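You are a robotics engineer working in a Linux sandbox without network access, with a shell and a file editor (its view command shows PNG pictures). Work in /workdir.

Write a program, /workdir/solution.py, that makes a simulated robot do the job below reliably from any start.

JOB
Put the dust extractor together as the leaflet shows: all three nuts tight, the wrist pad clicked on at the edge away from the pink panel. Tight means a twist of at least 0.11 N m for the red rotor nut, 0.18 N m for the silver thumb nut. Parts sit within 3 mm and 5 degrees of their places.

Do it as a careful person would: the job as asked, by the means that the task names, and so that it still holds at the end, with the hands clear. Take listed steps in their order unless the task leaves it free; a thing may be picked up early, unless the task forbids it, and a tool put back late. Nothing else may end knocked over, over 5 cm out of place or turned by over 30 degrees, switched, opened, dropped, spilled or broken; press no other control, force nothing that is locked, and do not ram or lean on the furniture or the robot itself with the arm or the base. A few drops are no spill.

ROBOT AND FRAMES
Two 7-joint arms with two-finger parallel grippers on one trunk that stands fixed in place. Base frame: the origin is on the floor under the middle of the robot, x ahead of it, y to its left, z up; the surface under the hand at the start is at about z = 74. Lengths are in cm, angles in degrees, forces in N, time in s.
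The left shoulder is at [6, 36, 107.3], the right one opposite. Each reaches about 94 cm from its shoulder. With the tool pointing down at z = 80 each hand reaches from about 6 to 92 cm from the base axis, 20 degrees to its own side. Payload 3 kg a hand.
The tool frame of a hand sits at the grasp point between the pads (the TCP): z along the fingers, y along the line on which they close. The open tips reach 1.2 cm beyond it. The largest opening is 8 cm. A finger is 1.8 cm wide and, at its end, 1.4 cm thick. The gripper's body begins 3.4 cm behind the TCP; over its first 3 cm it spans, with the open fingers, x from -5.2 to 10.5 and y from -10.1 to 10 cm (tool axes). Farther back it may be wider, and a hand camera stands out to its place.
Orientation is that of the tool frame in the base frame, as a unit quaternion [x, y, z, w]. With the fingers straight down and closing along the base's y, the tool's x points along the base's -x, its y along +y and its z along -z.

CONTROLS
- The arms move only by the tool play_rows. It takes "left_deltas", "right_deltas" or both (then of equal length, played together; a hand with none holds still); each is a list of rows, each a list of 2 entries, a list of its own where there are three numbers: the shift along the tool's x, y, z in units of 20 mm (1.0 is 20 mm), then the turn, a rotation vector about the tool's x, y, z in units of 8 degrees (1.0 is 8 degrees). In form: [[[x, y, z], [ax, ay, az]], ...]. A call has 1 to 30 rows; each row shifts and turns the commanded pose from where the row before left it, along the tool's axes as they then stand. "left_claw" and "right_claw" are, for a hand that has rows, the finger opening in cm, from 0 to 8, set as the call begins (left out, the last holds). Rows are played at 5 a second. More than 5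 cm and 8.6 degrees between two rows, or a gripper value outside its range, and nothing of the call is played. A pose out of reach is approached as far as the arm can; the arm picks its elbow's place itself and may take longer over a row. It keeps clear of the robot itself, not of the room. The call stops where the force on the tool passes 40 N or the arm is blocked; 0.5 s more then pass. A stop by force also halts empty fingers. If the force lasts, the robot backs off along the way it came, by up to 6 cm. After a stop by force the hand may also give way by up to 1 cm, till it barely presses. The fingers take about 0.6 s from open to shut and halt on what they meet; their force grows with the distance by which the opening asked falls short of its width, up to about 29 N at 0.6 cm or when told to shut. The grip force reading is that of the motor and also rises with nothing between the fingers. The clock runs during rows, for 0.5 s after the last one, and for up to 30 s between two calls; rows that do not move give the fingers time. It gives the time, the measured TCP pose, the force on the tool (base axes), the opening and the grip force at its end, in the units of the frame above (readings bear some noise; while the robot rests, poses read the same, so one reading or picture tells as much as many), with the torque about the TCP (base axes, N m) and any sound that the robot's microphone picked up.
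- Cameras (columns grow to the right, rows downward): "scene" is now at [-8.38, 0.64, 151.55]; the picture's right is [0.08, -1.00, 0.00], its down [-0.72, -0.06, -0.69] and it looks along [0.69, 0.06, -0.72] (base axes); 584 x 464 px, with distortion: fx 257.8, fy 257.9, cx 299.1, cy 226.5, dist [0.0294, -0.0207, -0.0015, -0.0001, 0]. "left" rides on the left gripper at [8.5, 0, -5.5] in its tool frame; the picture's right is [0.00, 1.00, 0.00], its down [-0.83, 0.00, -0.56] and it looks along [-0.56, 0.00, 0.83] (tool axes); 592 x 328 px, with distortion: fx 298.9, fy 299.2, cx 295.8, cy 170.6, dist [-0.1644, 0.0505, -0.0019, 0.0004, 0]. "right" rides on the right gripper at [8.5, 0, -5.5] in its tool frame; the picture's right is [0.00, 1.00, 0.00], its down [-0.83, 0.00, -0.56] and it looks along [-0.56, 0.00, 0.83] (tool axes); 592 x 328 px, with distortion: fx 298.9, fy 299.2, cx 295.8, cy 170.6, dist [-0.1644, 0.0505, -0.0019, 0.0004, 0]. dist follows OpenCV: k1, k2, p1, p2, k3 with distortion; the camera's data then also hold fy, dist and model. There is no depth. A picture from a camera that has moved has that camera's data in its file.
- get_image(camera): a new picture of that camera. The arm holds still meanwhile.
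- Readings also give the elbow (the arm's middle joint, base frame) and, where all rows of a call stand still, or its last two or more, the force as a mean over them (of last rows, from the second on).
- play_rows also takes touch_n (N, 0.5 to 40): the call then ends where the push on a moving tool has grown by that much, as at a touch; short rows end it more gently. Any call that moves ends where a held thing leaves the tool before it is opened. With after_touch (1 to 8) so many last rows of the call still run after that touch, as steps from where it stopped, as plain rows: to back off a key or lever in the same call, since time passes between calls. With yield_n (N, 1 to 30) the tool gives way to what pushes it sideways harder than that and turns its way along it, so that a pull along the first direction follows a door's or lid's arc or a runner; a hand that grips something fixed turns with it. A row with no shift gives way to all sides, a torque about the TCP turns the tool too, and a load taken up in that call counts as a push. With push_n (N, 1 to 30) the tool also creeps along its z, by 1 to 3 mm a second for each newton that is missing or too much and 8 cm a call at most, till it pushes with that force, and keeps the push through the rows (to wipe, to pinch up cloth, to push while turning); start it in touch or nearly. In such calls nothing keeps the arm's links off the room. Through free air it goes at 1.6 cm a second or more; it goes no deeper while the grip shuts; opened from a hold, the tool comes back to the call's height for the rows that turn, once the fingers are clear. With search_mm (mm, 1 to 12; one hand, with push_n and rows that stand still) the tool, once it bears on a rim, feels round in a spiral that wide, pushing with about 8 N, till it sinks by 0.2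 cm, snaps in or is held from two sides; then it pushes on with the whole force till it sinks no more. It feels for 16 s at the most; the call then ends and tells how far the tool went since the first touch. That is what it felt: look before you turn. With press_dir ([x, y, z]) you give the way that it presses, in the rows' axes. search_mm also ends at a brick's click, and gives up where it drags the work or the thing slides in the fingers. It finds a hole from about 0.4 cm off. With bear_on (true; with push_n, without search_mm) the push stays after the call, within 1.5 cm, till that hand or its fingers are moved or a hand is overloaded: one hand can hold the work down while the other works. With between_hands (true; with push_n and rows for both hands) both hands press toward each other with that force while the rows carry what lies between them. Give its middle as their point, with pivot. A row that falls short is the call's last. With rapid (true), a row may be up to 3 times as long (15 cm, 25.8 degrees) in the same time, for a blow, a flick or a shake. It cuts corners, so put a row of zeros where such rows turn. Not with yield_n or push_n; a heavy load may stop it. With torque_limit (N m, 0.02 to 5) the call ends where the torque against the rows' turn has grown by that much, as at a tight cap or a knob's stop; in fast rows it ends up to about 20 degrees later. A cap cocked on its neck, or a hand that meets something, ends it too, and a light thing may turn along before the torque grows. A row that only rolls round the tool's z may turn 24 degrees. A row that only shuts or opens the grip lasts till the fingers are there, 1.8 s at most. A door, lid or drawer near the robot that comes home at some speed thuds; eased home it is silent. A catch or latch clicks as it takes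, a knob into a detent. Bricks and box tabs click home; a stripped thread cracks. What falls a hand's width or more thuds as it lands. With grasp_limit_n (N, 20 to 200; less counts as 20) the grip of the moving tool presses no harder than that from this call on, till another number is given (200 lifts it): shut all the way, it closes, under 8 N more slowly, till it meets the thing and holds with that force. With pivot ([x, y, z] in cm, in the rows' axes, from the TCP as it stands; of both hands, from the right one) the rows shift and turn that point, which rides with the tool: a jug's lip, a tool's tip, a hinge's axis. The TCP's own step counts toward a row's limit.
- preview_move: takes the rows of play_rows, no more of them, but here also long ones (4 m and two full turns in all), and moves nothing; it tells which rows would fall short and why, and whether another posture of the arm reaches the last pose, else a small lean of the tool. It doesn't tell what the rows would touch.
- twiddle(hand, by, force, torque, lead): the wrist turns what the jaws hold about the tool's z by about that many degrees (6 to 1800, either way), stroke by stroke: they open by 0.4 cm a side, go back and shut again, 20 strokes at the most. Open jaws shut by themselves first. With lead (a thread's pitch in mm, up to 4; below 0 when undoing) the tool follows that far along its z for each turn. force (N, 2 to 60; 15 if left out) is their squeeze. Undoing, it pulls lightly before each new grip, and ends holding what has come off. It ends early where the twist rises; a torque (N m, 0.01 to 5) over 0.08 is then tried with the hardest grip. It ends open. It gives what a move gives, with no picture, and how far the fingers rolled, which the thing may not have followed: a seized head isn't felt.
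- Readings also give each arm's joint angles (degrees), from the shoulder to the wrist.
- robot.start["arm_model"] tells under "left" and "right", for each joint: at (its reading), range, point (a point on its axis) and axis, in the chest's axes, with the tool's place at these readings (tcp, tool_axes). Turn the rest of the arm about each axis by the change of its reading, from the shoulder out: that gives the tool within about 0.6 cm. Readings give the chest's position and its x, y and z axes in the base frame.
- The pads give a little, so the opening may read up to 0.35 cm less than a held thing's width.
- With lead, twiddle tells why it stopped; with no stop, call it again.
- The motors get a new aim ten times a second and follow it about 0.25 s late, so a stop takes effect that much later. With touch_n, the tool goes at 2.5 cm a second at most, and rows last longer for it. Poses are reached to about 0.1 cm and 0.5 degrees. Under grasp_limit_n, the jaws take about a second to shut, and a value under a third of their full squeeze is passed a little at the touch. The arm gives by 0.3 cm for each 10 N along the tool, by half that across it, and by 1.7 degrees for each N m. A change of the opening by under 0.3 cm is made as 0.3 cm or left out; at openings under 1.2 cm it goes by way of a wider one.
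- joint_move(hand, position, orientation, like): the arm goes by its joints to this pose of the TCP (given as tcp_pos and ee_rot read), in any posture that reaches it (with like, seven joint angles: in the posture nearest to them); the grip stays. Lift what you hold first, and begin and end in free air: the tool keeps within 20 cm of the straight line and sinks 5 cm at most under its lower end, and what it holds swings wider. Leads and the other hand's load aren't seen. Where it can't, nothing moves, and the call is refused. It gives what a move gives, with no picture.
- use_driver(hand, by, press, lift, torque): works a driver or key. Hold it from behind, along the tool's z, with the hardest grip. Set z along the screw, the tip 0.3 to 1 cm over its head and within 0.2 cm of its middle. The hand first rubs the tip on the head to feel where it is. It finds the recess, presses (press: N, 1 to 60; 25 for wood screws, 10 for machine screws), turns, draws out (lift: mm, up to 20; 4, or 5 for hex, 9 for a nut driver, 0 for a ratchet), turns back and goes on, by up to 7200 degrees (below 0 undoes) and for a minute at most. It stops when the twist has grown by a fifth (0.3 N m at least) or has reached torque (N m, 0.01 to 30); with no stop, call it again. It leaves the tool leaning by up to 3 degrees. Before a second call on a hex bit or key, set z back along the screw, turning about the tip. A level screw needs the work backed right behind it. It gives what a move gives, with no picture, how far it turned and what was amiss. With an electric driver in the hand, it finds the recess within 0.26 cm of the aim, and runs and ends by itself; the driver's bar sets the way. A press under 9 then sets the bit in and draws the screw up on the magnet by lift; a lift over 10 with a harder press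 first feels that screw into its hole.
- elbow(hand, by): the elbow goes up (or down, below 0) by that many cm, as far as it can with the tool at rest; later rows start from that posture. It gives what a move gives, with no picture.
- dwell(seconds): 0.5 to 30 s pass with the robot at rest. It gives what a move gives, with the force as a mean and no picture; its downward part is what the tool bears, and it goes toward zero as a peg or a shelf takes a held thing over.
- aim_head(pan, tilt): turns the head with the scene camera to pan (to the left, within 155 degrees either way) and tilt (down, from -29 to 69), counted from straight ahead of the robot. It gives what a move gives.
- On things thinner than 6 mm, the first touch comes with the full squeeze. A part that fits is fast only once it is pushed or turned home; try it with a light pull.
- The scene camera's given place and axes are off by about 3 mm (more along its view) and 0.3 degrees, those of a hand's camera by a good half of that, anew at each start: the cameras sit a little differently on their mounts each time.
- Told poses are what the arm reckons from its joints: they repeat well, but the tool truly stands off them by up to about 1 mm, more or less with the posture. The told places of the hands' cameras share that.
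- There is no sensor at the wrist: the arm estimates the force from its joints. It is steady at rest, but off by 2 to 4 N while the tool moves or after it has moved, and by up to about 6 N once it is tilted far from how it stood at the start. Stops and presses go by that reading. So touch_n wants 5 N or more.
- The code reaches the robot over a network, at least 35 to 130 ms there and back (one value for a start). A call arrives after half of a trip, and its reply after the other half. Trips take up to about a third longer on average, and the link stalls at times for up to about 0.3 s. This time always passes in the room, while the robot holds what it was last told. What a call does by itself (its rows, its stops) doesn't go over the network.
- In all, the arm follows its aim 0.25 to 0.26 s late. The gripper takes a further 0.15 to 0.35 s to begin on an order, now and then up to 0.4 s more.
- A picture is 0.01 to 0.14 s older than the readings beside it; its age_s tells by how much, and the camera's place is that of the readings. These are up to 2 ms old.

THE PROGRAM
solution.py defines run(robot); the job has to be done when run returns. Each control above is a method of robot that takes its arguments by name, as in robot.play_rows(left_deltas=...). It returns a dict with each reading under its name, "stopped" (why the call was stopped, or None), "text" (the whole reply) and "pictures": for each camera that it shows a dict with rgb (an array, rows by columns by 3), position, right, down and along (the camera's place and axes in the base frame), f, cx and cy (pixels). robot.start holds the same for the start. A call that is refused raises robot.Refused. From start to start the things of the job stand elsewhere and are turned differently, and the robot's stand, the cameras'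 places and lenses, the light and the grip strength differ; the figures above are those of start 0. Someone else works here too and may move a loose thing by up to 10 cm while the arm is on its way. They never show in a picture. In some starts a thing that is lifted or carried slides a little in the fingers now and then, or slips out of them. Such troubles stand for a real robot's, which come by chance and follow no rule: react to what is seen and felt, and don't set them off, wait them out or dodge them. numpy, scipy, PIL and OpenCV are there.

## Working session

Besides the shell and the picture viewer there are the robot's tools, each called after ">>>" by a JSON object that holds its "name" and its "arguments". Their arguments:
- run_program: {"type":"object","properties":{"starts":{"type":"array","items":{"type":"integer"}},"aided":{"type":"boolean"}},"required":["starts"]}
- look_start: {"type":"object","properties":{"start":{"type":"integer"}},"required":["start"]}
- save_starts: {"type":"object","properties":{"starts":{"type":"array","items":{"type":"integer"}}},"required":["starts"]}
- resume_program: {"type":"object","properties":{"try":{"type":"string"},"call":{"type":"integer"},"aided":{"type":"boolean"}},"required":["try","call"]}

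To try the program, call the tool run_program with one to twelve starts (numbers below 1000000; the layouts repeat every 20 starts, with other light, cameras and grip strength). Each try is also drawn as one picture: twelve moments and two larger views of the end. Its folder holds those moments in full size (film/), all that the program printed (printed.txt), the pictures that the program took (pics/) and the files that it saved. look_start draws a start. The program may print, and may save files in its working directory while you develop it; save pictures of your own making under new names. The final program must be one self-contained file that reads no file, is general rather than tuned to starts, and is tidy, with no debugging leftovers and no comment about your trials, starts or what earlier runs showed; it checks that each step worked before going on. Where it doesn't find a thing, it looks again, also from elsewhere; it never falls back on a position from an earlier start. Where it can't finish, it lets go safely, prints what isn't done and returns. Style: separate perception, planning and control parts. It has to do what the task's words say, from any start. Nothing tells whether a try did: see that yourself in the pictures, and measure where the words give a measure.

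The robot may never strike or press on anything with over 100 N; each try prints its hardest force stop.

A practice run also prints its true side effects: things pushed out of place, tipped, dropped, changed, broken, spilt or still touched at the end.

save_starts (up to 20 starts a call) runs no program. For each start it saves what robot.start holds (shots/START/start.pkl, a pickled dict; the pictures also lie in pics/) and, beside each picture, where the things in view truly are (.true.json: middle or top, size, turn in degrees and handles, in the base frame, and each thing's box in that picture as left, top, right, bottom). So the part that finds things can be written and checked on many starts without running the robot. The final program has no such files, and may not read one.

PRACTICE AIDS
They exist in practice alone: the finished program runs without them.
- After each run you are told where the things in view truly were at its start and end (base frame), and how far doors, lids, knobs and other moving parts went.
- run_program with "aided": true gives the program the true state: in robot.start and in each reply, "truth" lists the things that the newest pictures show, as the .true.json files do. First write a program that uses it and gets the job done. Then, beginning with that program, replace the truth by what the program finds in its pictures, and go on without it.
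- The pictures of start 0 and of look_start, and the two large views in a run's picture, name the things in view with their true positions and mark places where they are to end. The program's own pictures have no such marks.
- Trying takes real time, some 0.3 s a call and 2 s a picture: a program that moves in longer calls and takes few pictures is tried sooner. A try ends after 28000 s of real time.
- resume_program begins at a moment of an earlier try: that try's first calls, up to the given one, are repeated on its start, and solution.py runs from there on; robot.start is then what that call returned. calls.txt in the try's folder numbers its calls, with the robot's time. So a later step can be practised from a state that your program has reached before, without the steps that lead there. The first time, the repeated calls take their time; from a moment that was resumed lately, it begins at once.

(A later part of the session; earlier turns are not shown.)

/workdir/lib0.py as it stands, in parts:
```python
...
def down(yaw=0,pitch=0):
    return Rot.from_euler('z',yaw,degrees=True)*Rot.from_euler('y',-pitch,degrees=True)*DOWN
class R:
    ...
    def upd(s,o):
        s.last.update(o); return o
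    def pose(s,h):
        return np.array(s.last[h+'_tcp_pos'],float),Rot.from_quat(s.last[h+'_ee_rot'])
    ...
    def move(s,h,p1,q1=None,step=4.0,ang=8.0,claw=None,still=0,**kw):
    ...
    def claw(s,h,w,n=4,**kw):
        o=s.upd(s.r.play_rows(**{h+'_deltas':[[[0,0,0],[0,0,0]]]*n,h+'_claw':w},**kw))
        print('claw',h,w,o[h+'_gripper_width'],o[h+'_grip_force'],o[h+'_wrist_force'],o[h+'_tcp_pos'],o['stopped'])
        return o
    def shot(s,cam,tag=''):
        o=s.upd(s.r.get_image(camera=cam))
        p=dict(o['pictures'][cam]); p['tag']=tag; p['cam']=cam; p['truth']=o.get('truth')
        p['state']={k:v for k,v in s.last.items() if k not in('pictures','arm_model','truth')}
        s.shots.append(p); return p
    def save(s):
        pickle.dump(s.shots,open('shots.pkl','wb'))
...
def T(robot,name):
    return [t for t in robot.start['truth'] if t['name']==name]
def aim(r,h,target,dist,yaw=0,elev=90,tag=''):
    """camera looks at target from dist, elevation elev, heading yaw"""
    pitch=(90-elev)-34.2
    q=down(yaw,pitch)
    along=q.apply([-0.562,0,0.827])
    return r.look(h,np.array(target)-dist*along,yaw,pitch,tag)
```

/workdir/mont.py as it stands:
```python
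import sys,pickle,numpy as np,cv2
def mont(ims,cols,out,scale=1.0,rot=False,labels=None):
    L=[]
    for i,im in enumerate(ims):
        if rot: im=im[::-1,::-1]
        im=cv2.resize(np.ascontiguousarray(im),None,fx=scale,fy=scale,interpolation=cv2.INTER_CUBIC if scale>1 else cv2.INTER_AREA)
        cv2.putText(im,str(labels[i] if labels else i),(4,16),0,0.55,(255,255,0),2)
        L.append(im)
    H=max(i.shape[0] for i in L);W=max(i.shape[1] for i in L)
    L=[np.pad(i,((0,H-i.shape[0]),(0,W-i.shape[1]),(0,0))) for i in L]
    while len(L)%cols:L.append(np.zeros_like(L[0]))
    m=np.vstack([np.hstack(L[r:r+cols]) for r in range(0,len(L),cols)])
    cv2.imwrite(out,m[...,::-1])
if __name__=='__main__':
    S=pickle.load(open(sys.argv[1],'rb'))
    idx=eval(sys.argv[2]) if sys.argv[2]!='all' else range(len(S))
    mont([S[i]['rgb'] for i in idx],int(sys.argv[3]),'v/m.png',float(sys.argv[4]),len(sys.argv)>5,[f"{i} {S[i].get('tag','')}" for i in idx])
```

View /workdir/v/m.png

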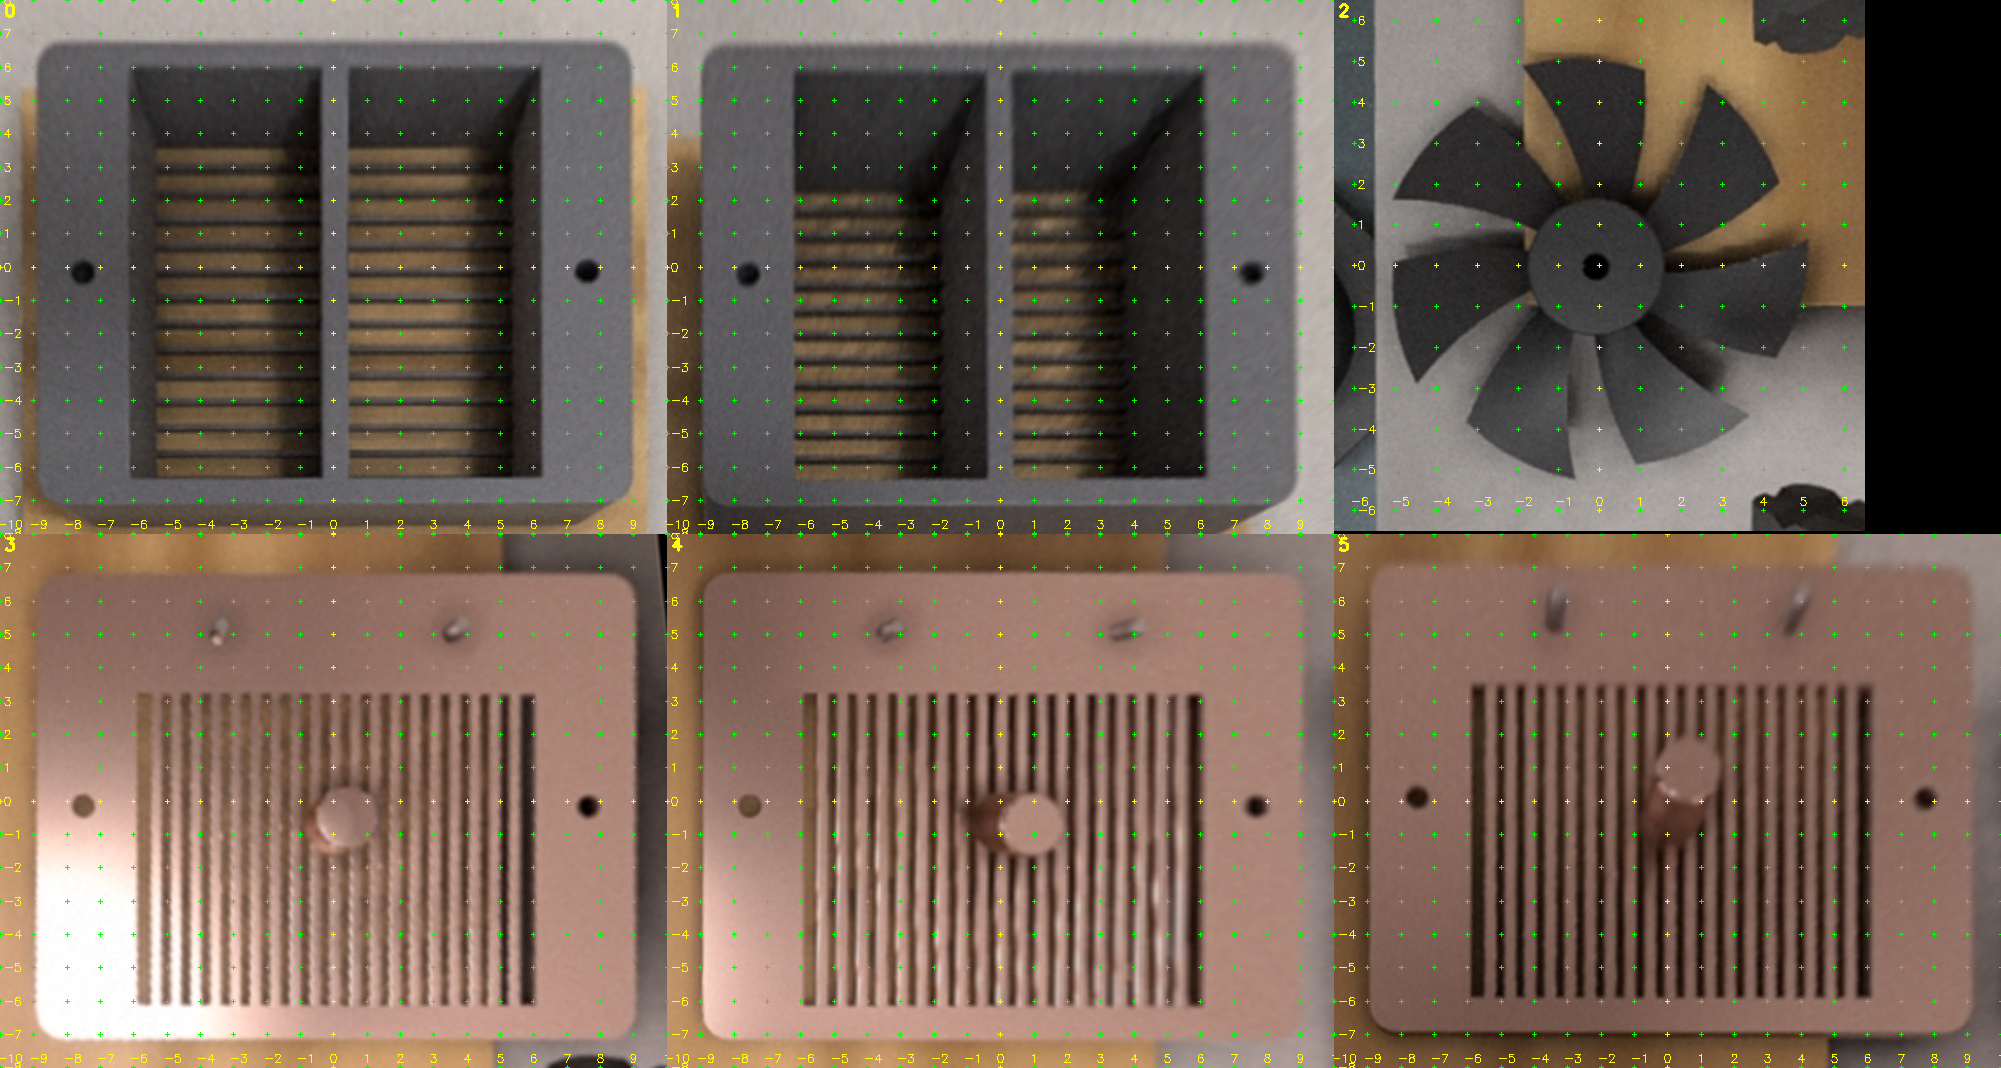

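View /workdir/v/a.png

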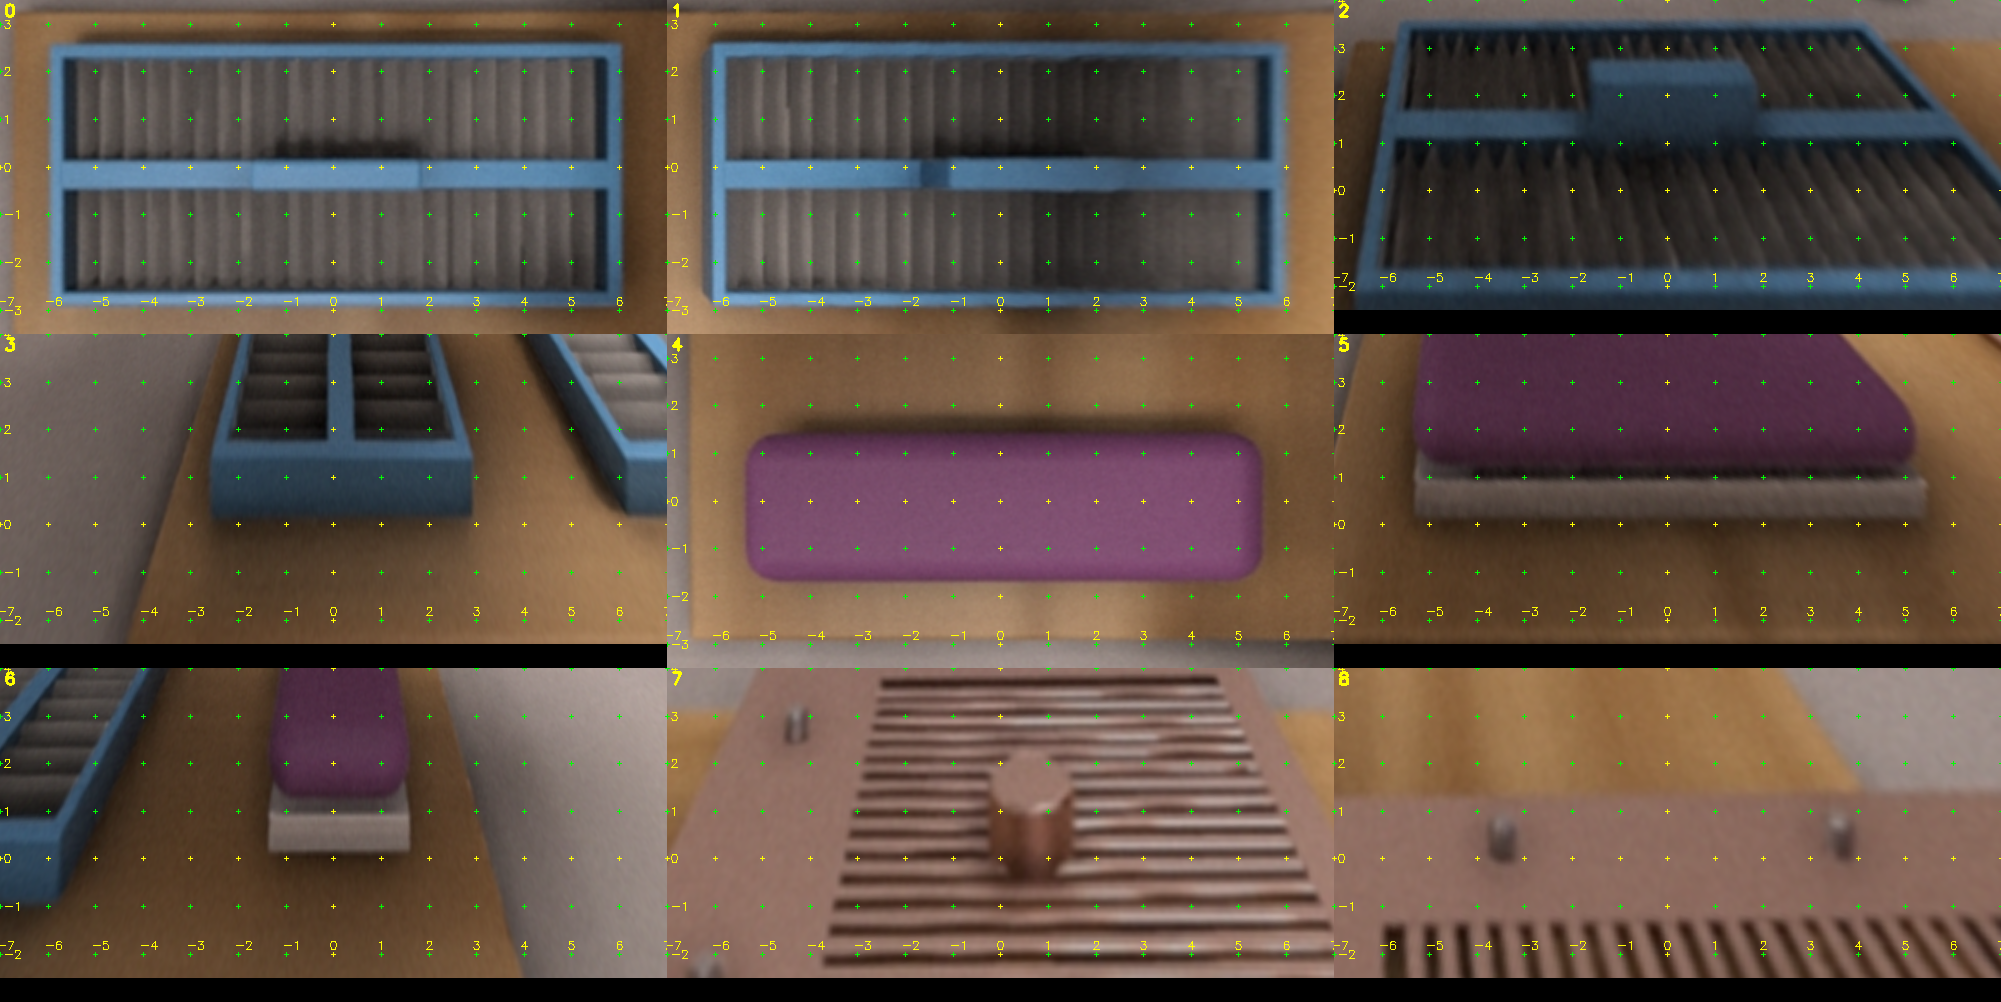

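```bash
cd /workdir; cat lib0.py > solution.py; cat >> solution.py <<'E'
def J(r,h): print('   J',r.last[h+'_joint angles'],r.last[h+'_elbow'])
def run(robot):
    r=R(robot); h='left'
    r.move('right',[45,-35,105])
    H=T(robot,'extractor housing')[0]; c=np.array(H['centre'][:2]); yaw=H['yaw']
    r.move(h,[c[0],c[1],95],down(yaw),claw=3.0); J(r,h)
    for phi in (0,12,20,30,45,60,68,75,90):
        r.move(h,[c[0],c[1],82.5],down(yaw+phi)); 
        print('phi',phi)
        o=r.move(h,[c[0],c[1],77.8],down(yaw+phi),step=0.2,touch_n=5); J(r,h)
        if phi==45:
            r.upd(robot.aim_head(pan=0,tilt=45)); r.shot('scene'); 
            aim(r,'right',[c[0],c[1],82],25,60,20,'side'); r.move('right',[45,-35,105],down(0))
        r.move(h,[c[0],c[1],82.5],down(yaw+phi)); 
    r.move(h,[c[0],c[1],92],down(0))
    p=T(robot,'extractor rotor')[0]['centre']
    for w in (3.9,4.6):
      for y in (0,17,34):
        r.move(h,[p[0],p[1],85 ],down(y),claw=w);J(r,h)
        r.move(h,[p[0],p[1],79],down(y))
        o=r.move(h,[p[0],p[1],76.2],down(y),step=0.1,touch_n=5)
        print('tip z',o[h+'_tcp_pos'][2]-1.2)
        r.move(h,[p[0],p[1],80],down(y))
    r.save()
E
```

```text
(no output)
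```

>>> {"name": "run_program", "arguments": {"starts": [12], "aided": true}}

```text
start 12: the program ran to its end; ended at 132 s after 59 calls; force stops 0; side effects: none; picture: runs/004_start12/film.png
truly, at the start (base frame, cm): extractor housing middle [65.6, -1.7, 78.6], turned 8.0 degrees; extractor rotor middle [47.9, 23.2, 75.7], turned 11.0 degrees; filter frame middle [68.6, 25.0, 76.2], turned -90.0 degrees; filter cartridge middle [50.8, -19.9, 76.0], turned 133.0 degrees; filter cartridge middle [51.5, -29.7, 76.0], turned -93.0 degrees; extractor grille middle [68.6, -26.4, 75.6], turned 102.0 degrees; red rotor nut middle [47.6, 32.5, 75.3], turned -90.0 degrees; silver thumb nut middle [53.1, 32.5, 75.4], turned -90.0 degrees; silver thumb nut middle [58.7, 33.8, 75.4], turned -93.0 degrees; wrist pad middle [51.0, -37.9, 75.9], turned -3.0 degrees; rotor board middle [60.6, 25.0, 74.4], turned -90.0 degrees; filter board middle [60.5, -29.6, 74.4], turned -93.0 degrees; dust extractor leaflet middle [92.8, 9.2, 87.3], turned -89.0 degrees
truly, at the end (base frame, cm): extractor housing middle [65.6, -1.7, 78.6], turned 8.0 degrees; extractor rotor middle [48.0, 23.2, 75.7], turned 11.0 degrees; filter frame middle [68.6, 25.0, 76.2], turned -90.0 degrees; filter cartridge middle [50.8, -19.9, 76.0], turned 133.0 degrees; filter cartridge middle [51.5, -29.7, 76.0], turned -93.0 degrees; extractor grille middle [68.6, -26.4, 75.6], turned 102.0 degrees; red rotor nut middle [47.6, 32.5, 75.3], turned -90.0 degrees; silver thumb nut middle [53.1, 32.5, 75.4], turned -90.0 degrees; silver thumb nut middle [58.7, 33.8, 75.4], turned -93.0 degrees; wrist pad middle [51.0, -37.9, 75.9], turned -3.0 degrees; rotor board middle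 [60.6, 25.0, 74.4], turned -90.0 degrees; filter board middle [60.5, -29.6, 74.4], turned -93.0 degrees; black powder jar middle [69.6, -54.0, 76.1], turned -90.0 degrees
6, -1.7, -1.4] w 3.88 t 97.6 None
move left [47.9 23.2 85. ] err [0.03 0.06 0.02] 0.26 F [0.0, 0.0, -0.6] w 3.88 t 98.9 None
   J [39.8, 7.6, -21.6, 149.5, 7.0, 23.3, 45.9] [16.99, 30.8, 137.6]
move left [47.9 23.2 79. ] err [-0.08 -0.06  0.02] 0.24 F [0.7, -1.1, 1.6] w 3.88 t 99.9 None
move left [47.9 23.2 76.2] err [-0.01 -0.05  0.82] 0.21 F [1.3, -0.1, -0.3] w 3.88 t 105.4 stopped in row 24 (left hand): the force on the tool changed by as much as was asked; the commanded pose now lies on the row's line, as far along as the tool got
tip z 75.82
move left [47.9 23.2 80. ] err [-0.13 -0.04 -0.05] 0.32 F [0.6, -1.2, -1.3] w 3.88 t 106.2 None
move left [47.9 23.2 85. ] err [0.12 0.07 0.05] 0.2 F [2.4, 0.2, -1.0] w 4.58 t 107.9 None
   J [32.9, 7.5, -15.2, 149.1, 4.6, 23.9, 13.5] [17.3, 31.31, 137.59]
move left [47.9 23.2 79. ] err [-0.02 -0.05  0.03] 0.2 F [0.5, -0.6, 0.4] w 4.58 t 109.0 None
move left [47.9 23.2 76.2] err [0.04 0.01 0.84] 0.2 F [1.2, 0.0, 0.2] w 4.58 t 114.0 stopped in row 22 (left hand): the force on the tool changed by as much as was asked; the commanded pose now lies on the row's line, as far along as the tool got
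tip z 75.84
move left [47.9 23.2 80. ] err [-0.04 -0.02 -0.07] 0.16 F [1.1, -1.2, -0.5] w 4.58 t 114.8 None
move left [47.9 23.2 85. ] err [-0.09  0.02  0.03] 0.29 F [1.2, -0.7, -1.0] w 4.58 t 116.1 None
   J [36.0, 7.3, -18.0, 149.7, 5.9, 23.2, 29.8] [17.02, 31.1, 137.59]
move left [47.9 23.2 79. ] err [ 0.   -0.02 -0.01] 0.41 F [-0.2, 0.5, 0.8] w 4.58 t 117.1 None
move left [47.9 23.2 76.2] err [ 0.12 -0.07  0.83] 0.41 F [0.8, 0.9, 0.0] w 4.58 t 122.3 stopped in row 23 (left hand): the force on the tool changed by as much as was asked; the commanded pose now lies on the row's line, as far along as the tool got
tip z 75.83
move left [47.9 23.2 80. ] err [-0.06  0.09 -0.03] 0.37 F [0.0, 1.2, -0.7] w 4.58 t 123.2 None
move left [47.9 23.2 85. ] err [-0.04 -0.05  0.03] 0.14 F [1.0, -1.5, -1.1] w 4.58 t 124.5 None
   J [40.2, 7.7, -21.9, 149.3, 6.8, 23.7, 46.3] [17.02, 30.71, 137.59]
move left [47.9 23.2 79. ] err [ 0.   -0.06 -0.04] 0.13 F [0.5, 0.5, 0.9] w 4.58 t 125.5 None
move left [47.9 23.2 76.2] err [ 0.06 -0.04  0.82] 0.13 F [-0.1, -0.7, 1.6] w 4.58 t 130.8 stopped in row 23 (left hand): the force on the tool changed by as much as was asked; the commanded pose now lies on the row's line, as far along as the tool got
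tip z 75.82
move left [47.9 23.2 80. ] err [-0.06  0.04 -0.06] 0.41 F [1.2, -0.2, -0.6] w 4.58 t 131.6 None
```

```bash
cd /workdir; cut -c1-150 runs/004_start12/printed.txt | grep -v "82.5\]" | head -48; python3 mont.py runs/004_start12/shots.pkl all 2 1.5
```

```text
move right [ 45 -35 105] err [-0.04 -0.05 -0.07] 0.26 F [0.2, 1.2, -1.8] w 8.01 t 2.0 None
move left [65.6 -1.7 95. ] err [-0.06 -0.06  0.04] 0.51 F [1.4, -0.3, -0.5] w 2.97 t 4.4 None
   J [22.0, 35.2, 13.1, 86.6, -9.2, 59.4, 45.3] [28.3, 25.0, 128.5]
phi 0
move left [65.6 -1.7 77.8] err [ 0.06 -0.08 -0.07] 0.39 F [1.0, -0.8, 1.0] w 2.97 t 11.3 None
   J [23.9, 51.1, 10.1, 86.7, -11.3, 42.9, 46.8] [32.6, 22.69, 120.8]
phi 12
move left [65.6 -1.7 77.8] err [ 0.04 -0.04 -0.03] 0.17 F [0.7, 0.2, 0.7] w 2.97 t 19.0 None
   J [26.1, 50.9, 7.5, 86.6, -8.8, 43.1, 57.3] [32.19, 22.01, 120.9]
phi 20
move left [65.6 -1.7 77.8] err [-0.01  0.01 -0.06] 0.33 F [1.2, -0.9, 0.8] w 2.97 t 26.3 None
   J [27.4, 50.6, 5.8, 87.0, -6.8, 42.6, 64.3] [31.91, 21.6, 121.01]
phi 30
move left [65.6 -1.7 77.8] err [-0.12  0.11 -0.05] 0.07 F [1.7, -0.9, 0.2] w 2.97 t 33.9 None
   J [27.8, 50.4, 5.3, 87.3, -6.1, 42.6, 73.9] [31.8, 21.53, 121.1]
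phi 45
move left [65.6 -1.7 77.8] err [ 0.02 -0.04 -0.09] 0.18 F [-0.6, -0.5, -0.3] w 2.97 t 41.4 None
   J [30.3, 50.6, 2.5, 86.7, -2.8, 42.8, 86.6] [31.39, 20.71, 121.0]
move right [ 58.91 -13.29  91.06] err [-0.    0.07  0.06] 0.16 F [-0.9, -1.3, -0.4] w 8.01 t 45.2 None
move right [ 45 -35 105] err [ 0.05  0.   -0.1 ] 0.43 F [-0.1, 0.5, -1.5] w 8.01 t 48.5 None
phi 60
move left [65.6 -1.7 77.8] err [ 0.08 -0.01 -0.05] 0.14 F [1.1, 0.1, -0.1] w 2.97 t 56.0 None
   J [32.7, 50.6, -0.5, 86.6, 0.7, 42.9, 99.9] [31.01, 19.99, 120.99]
phi 68
move left [65.6 -1.7 77.8] err [ 0.08 -0.05  0.04] 0.37 F [0.7, 1.1, -0.1] w 2.97 t 63.6 None
   J [34.3, 50.5, -2.3, 86.8, 2.6, 42.7, 107.2] [30.72, 19.59, 121.1]
phi 75
move left [65.6 -1.7 77.8] err [ 0.02 -0.01  1.65] 0.33 F [1.1, 0.9, 0.6] w 2.97 t 69.7 stopped in row 18 (left hand): the force on the tool changed b
   J [38.3, 48.7, -7.2, 87.7, 7.5, 43.8, 111.1] [29.5, 18.68, 122.01]
phi 90
move left [65.6 -1.7 77.8] err [ 0.02 -0.09  1.93] 0.12 F [0.2, 0.0, 1.5] w 2.97 t 75.7 stopped in row 17 (left hand): the force on the tool changed b
   J [51.5, 51.6, -23.5, 86.4, 25.1, 47.4, 116.8] [26.91, 14.99, 121.01]
move left [65.6 -1.7 92. ] err [-0.03  0.06 -0.05] 0.53 F [0.9, -0.5, -0.8] w 2.97 t 79.8 None
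move left [47.9 23.2 85. ] err [-0.16 -0.11  0.13] 0.49 F [0.7, 0.2, 0.3] w 3.88 t 82.0 None
   J [30.5, 6.9, -12.6, 149.8, 4.2, 23.2, 14.1] [17.09, 31.59, 137.68]
move left [47.9 23.2 79. ] err [-0.05  0.07 -0.05] 0.47 F [0.9, 0.7, 0.5] w 3.88 t 83.1 None
move left [47.9 23.2 76.2] err [0.03 0.08 0.82] 0.38 F [0.6, 0.6, 0.5] w 3.88 t 88.2 stopped in row 22 (left hand): the force on the tool changed by a
tip z 75.82
move left [47.9 23.2 80. ] err [-0.11 -0.03  0.  ] 0.34 F [0.2, -0.1, -0.8] w 3.88 t 89.1 None
move left [47.9 23.2 85. ] err [ 0.02 -0.03 -0.04] 0.46 F [0.5, -1.0, -0.3] w 3.88 t 90.3 None
   J [36.7, 7.7, -18.6, 149.1, 5.1, 23.8, 30.7] [17.19, 31.02, 137.59]
move left [47.9 23.2 79. ] err [-0.05  0.    0.06] 0.16 F [0.5, -1.2, 0.5] w 3.88 t 91.4 None
move left [47.9 23.2 76.2] err [0.09 0.   0.84] 0.12 F [0.9, 0.8, 1.3] w 3.88 t 96.8 stopped in row 24 (left hand): the force on the tool changed by a
tip z 75.84
move left [47.9 23.2 80. ] err [-0.07 -0.02 -0.03] 0.16 F [0.6, -1.7, -1.4] w 3.88 t 97.6 None
move left [47.9 23.2 85. ] err [0.03 0.06 0.02] 0.26 F [0.0, 0.0, -0.6] w 3.88 t 98.9 None
   J [39.8, 7.6, -21.6, 149.5, 7.0, 23.3, 45.9] [16.99, 30.8, 137.6]
move left [47.9 23.2 79. ] err [-0.08 -0.06  0.02] 0.24 F [0.7, -1.1, 1.6] w 3.88 t 99.9 None
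```

View /workdir/v/m.png

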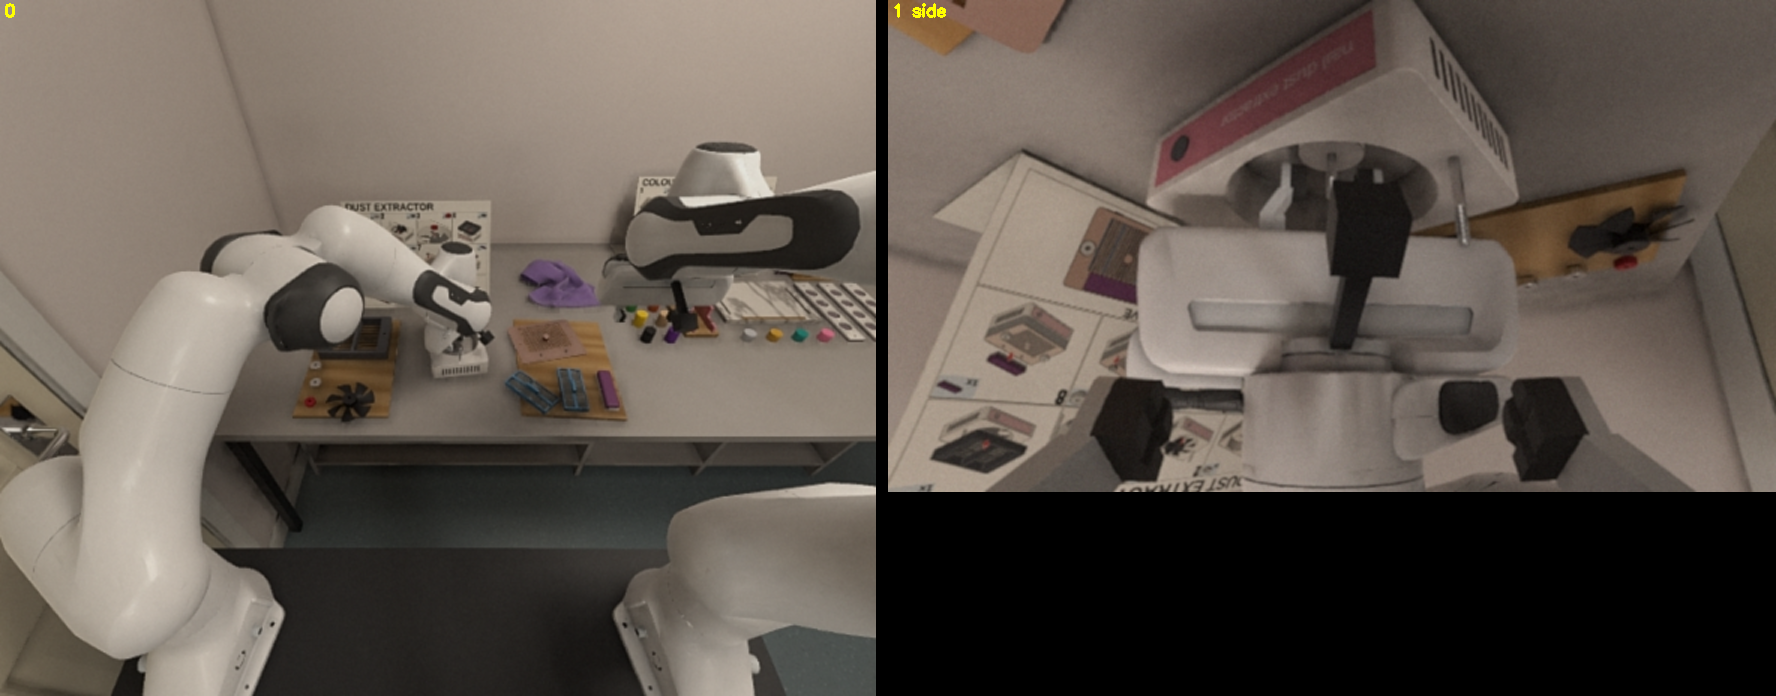

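```bash
cd /workdir; cat >> lib0.py <<'E'
Z=[[0,0,0],[0,0,0]]
def J(r,h): print('   J',r.last[h+'_joint angles'],r.last[h+'_elbow'])
def tr(r,n,i=0):
    return [t for t in r.last['truth'] if t['name']==n][i]
def show(r,o,h,tag=''):
    extra=[l for l in o['text'].split('\n') if not l.startswith(('left','right','chest','head','clock'))]
    print(tag,'t',o['clock'],'p',o[h+'_tcp_pos'],'yaw',round(yawof(r,h),1),'F',o[h+'_wrist_force'],'M',o[h+'_moment'],'w',o[h+'_gripper_width'],o[h+'_grip_force'],extra)
def yawof(r,h):
    x=r.pose(h)[1].apply([-1,0,0]); return np.degrees(np.arctan2(x[1],x[0]))
def play(r,h,rows,tag='',claw=None,**kw):
    a={h+'_deltas':rows}
    if claw is not None: a[h+'_claw']=claw
    o=r.upd(r.r.play_rows(**a,**kw)); show(r,o,h,tag); return o
def truth(r,cam,*names):
    r.shot(cam)
    for t in r.last['truth']:
        if t['name'] in names: print('   TRUE',t)
def pick(r,h,p,yaw,w,**kw):
    r.move(h,[p[0],p[1],88],down(yaw),claw=w)
    r.move(h,[p[0],p[1],p[2]+2],down(yaw),step=2)
    r.move(h,p,down(yaw),step=0.5)
    r.claw(h,0,**kw)
    r.move(h,[p[0],p[1],88],down(yaw),step=1.5)
E
cat lib0.py > solution.py; cat >> solution.py <<'E'
def run(robot):
    r=R(robot); h='left'
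    r.move('right',[45,-35,105])
    H=T(robot,'extractor housing')[0]; c=np.array(H['centre'][:2]); yaw=H['yaw']
    p=T(robot,'extractor rotor')[0]['centre']
    pick(r,h,[p[0],p[1],77.15],yaw,5)
    truth(r,h,'extractor rotor')
    r.move(h,[c[0],c[1],88],down(yaw))
    r.move(h,[c[0],c[1],82],down(yaw),step=2)
    truth(r,h,'extractor rotor','extractor housing')
    r.move(h,[c[0],c[1],81.5],down(yaw),step=2)
    o=r.move(h,[c[0],c[1],77.4],down(yaw),step=0.2,touch_n=6); show(r,o,h)
    o=play(r,h,[Z]*5,'search',push_n=8,search_mm=4)
    truth(r,h,'extractor rotor','extractor housing')
    r.claw(h,4.4)
    r.move(h,[c[0],c[1],88],down(yaw),step=2)
    truth(r,h,'extractor rotor','extractor housing')
    p=T(robot,'red rotor nut')[0]['centre']
    pick(r,h,[p[0],p[1],76.15],yaw,4)
    truth(r,h,'red rotor nut')
    r.move(h,[c[0],c[1],88],down(yaw+55))
    r.move(h,[c[0],c[1],81],down(yaw+55),step=2)
    truth(r,h,'red rotor nut','extractor housing')
    r.move(h,[c[0],c[1],80.6],down(yaw+55),step=2)
    o=r.move(h,[c[0],c[1],78.4],down(yaw+55),step=0.1,touch_n=5); show(r,o,h)
    truth(r,h,'red rotor nut','extractor housing')
    o=play(r,h,[Z]*5,'search',push_n=6,search_mm=3)
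    truth(r,h,'red rotor nut','extractor housing')
    for k in range(6):
        play(r,h,[[[0,0,0],[0,0,110/8/11]]]*11,'turn',push_n=3,torque_limit=0.1)
        play(r,h,[Z],'open',claw=3.4)
        truth(r,h,'red rotor nut','extractor housing')
        play(r,h,[[[0,0,0],[0,0,-110/8/5]]]*5,'back')
        play(r,h,[Z],'shut',claw=0)
    r.save()
E
```

```text
(no output)
```

>>> {"name": "run_program", "arguments": {"starts": [12], "aided": true}}

```text
start 12: the program ran to its end; ended at 84 s after 61 calls; force stops 3, the hardest at 40 N; side effects: de rotor nut is still touched; picture: runs/005_start12/film.png
truly, at the start (base frame, cm): extractor housing middle [65.6, -1.7, 78.6], turned 8.0 degrees; extractor rotor middle [47.9, 23.2, 75.7], turned 11.0 degrees; filter frame middle [68.6, 25.0, 76.2], turned -90.0 degrees; filter cartridge middle [50.8, -19.9, 76.0], turned 133.0 degrees; filter cartridge middle [51.5, -29.7, 76.0], turned -93.0 degrees; extractor grille middle [68.6, -26.4, 75.6], turned 102.0 degrees; red rotor nut middle [47.6, 32.5, 75.3], turned -90.0 degrees; silver thumb nut middle [53.1, 32.5, 75.4], turned -90.0 degrees; silver thumb nut middle [58.7, 33.8, 75.4], turned -93.0 degrees; wrist pad middle [51.0, -37.9, 75.9], turned -3.0 degrees; rotor board middle [60.6, 25.0, 74.4], turned -90.0 degrees; filter board middle [60.5, -29.6, 74.4], turned -93.0 degrees; dust extractor leaflet middle [92.8, 9.2, 87.3], turned -89.0 degrees
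truly, at the end (base frame, cm): extractor housing middle [66.0, -1.2, 78.6], turned 1.0 degrees; extractor rotor middle [66.1, -1.1, 76.3], turned 1.0 degrees; filter frame middle [68.6, 25.0, 76.2], turned -90.0 degrees; filter cartridge middle [50.8, -19.9, 76.0], turned 133.0 degrees; filter cartridge middle [51.5, -29.7, 76.0], turned -93.0 degrees; extractor grille middle [68.6, -26.4, 75.6], turned 102.0 degrees; red rotor nut middle [66.0, -1.2, 78.5], turned -66.0 degrees; silver thumb nut middle [53.1, 32.5, 75.4], turned -90.0 degrees; silver thumb nut middle [58.7, 33.8, 75.4], turned -93.0 degrees; wrist pad middle [51.0, -37.9, 75.9], turned -3.0 degrees; rotor board middle [60.6, 25.0, 74.4], turned -90.0 degrees; dust extractor leaflet middle [92.8, 9.2, 87.3], turned -89.0 degrees; filter board middle [60.5, -29.6, 74.4], turned -93.0 degrees; black powder jar middle [69.6, -54.0, 76.1], turned -90.0 degrees; purple towel middle [95.1, -33.6, 76.1], its own corners [[102.0, -31.6, 74.3], [97.4, -23.3, 74.3], [86.8, -23.9, 76.6], [85.4, -48.6, 75.3]], 32% lying open
truly, parts that move: door lever turns from 0 (shut) to 40 (open) degrees: -0 at the start, -0 to -0 on the way, -0 at the end
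0 N']
   TRUE {'name': 'extractor housing', 'centre': [66.0, -1.0, 78.6], 'size': [18.0, 14.0, 9.2], 'yaw': 10.0, 'tilt': 0, 'foot_top_z': [74.0, 83.2]}
   TRUE {'name': 'red rotor nut', 'centre': [66.0, -1.0, 78.5], 'size': [2.5, 2.5, 1.1], 'yaw': -49.0, 'tilt': 0, 'foot_top_z': [77.9, 79.0]}
back t 72.6 p [65.76, -0.32, 79.49] yaw 120.7 F [0.1, 0.4, -0.7] M [-0.07, 0.16, 0.08] w 3.46 0.0 ['stops so far: 3, the hardest at 40 N']
shut t 73.8 p [65.71, -0.36, 79.51] yaw 120.5 F [-1.0, -0.6, -0.6] M [-0.17, 0.31, 0.03] w 2.34 35.9 ['stops so far: 3, the hardest at 40 N']
turn t 74.9 p [65.77, -0.39, 79.55] yaw 115.2 F [3.3, -1.5, -0.7] M [-0.13, 0.24, 0.02] w 2.34 36.3 ['stops so far: 3, the hardest at 40 N', 'stopped in row 2 (left hand): the torque grew by the amount asked; the commanded pose is now the measured one']
open t 76.1 p [65.65, -0.4, 79.52] yaw 115.2 F [1.2, -0.4, 0.1] M [-0.05, 0.29, -0.02] w 3.43 0.1 ['stops so far: 3, the hardest at 40 N']
   TRUE {'name': 'extractor housing', 'centre': [66.0, -1.0, 78.6], 'size': [18.0, 14.0, 9.2], 'yaw': 7.0, 'tilt': 0, 'foot_top_z': [74.0, 83.2]}
   TRUE {'name': 'red rotor nut', 'centre': [66.0, -1.0, 78.5], 'size': [2.5, 2.5, 1.1], 'yaw': -53.0, 'tilt': 0, 'foot_top_z': [77.9, 79.0]}
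back t 77.3 p [65.66, -0.4, 79.52] yaw 120.9 F [0.6, 0.8, -0.7] M [-0.11, 0.24, -0.05] w 3.43 0.0 ['stops so far: 3, the hardest at 40 N']
shut t 78.6 p [65.67, -0.38, 79.52] yaw 120.9 F [1.2, 0.9, -0.8] M [-0.16, 0.3, -0.07] w 2.34 36.2 ['stops so far: 3, the hardest at 40 N']
turn t 79.8 p [65.79, -0.41, 79.56] yaw 105.0 F [-1.6, -1.1, -0.3] M [-0.13, 0.25, -0.02] w 2.34 35.7 ['stops so far: 3, the hardest at 40 N', 'stopped in row 3 (left hand): the torque grew by the amount asked; the commanded pose is now the measured one']
open t 81.0 p [65.84, -0.3, 79.58] yaw 105.0 F [0.4, -1.2, -0.7] M [0.04, 0.23, -0.07] w 3.43 0.0 ['stops so far: 3, the hardest at 40 N']
   TRUE {'name': 'extractor housing', 'centre': [66.0, -1.2, 78.6], 'size': [18.0, 14.0, 9.2], 'yaw': 1.0, 'tilt': 0, 'foot_top_z': [74.0, 83.2]}
   TRUE {'name': 'red rotor nut', 'centre': [66.0, -1.2, 78.5], 'size': [2.5, 2.5, 1.1], 'yaw': -67.0, 'tilt': 0, 'foot_top_z': [77.9, 79.0]}
back t 82.3 p [65.82, -0.36, 79.6] yaw 121.0 F [0.0, -0.1, 1.3] M [-0.06, 0.18, -0.01] w 3.43 0.1 ['stops so far: 3, the hardest at 40 N']
shut t 83.7 p [65.66, -0.48, 79.57] yaw 120.7 F [-2.7, -1.0, 1.1] M [-0.19, 0.43, -0.01] w 2.34 35.7 ['stops so far: 3, the hardest at 40 N']
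```

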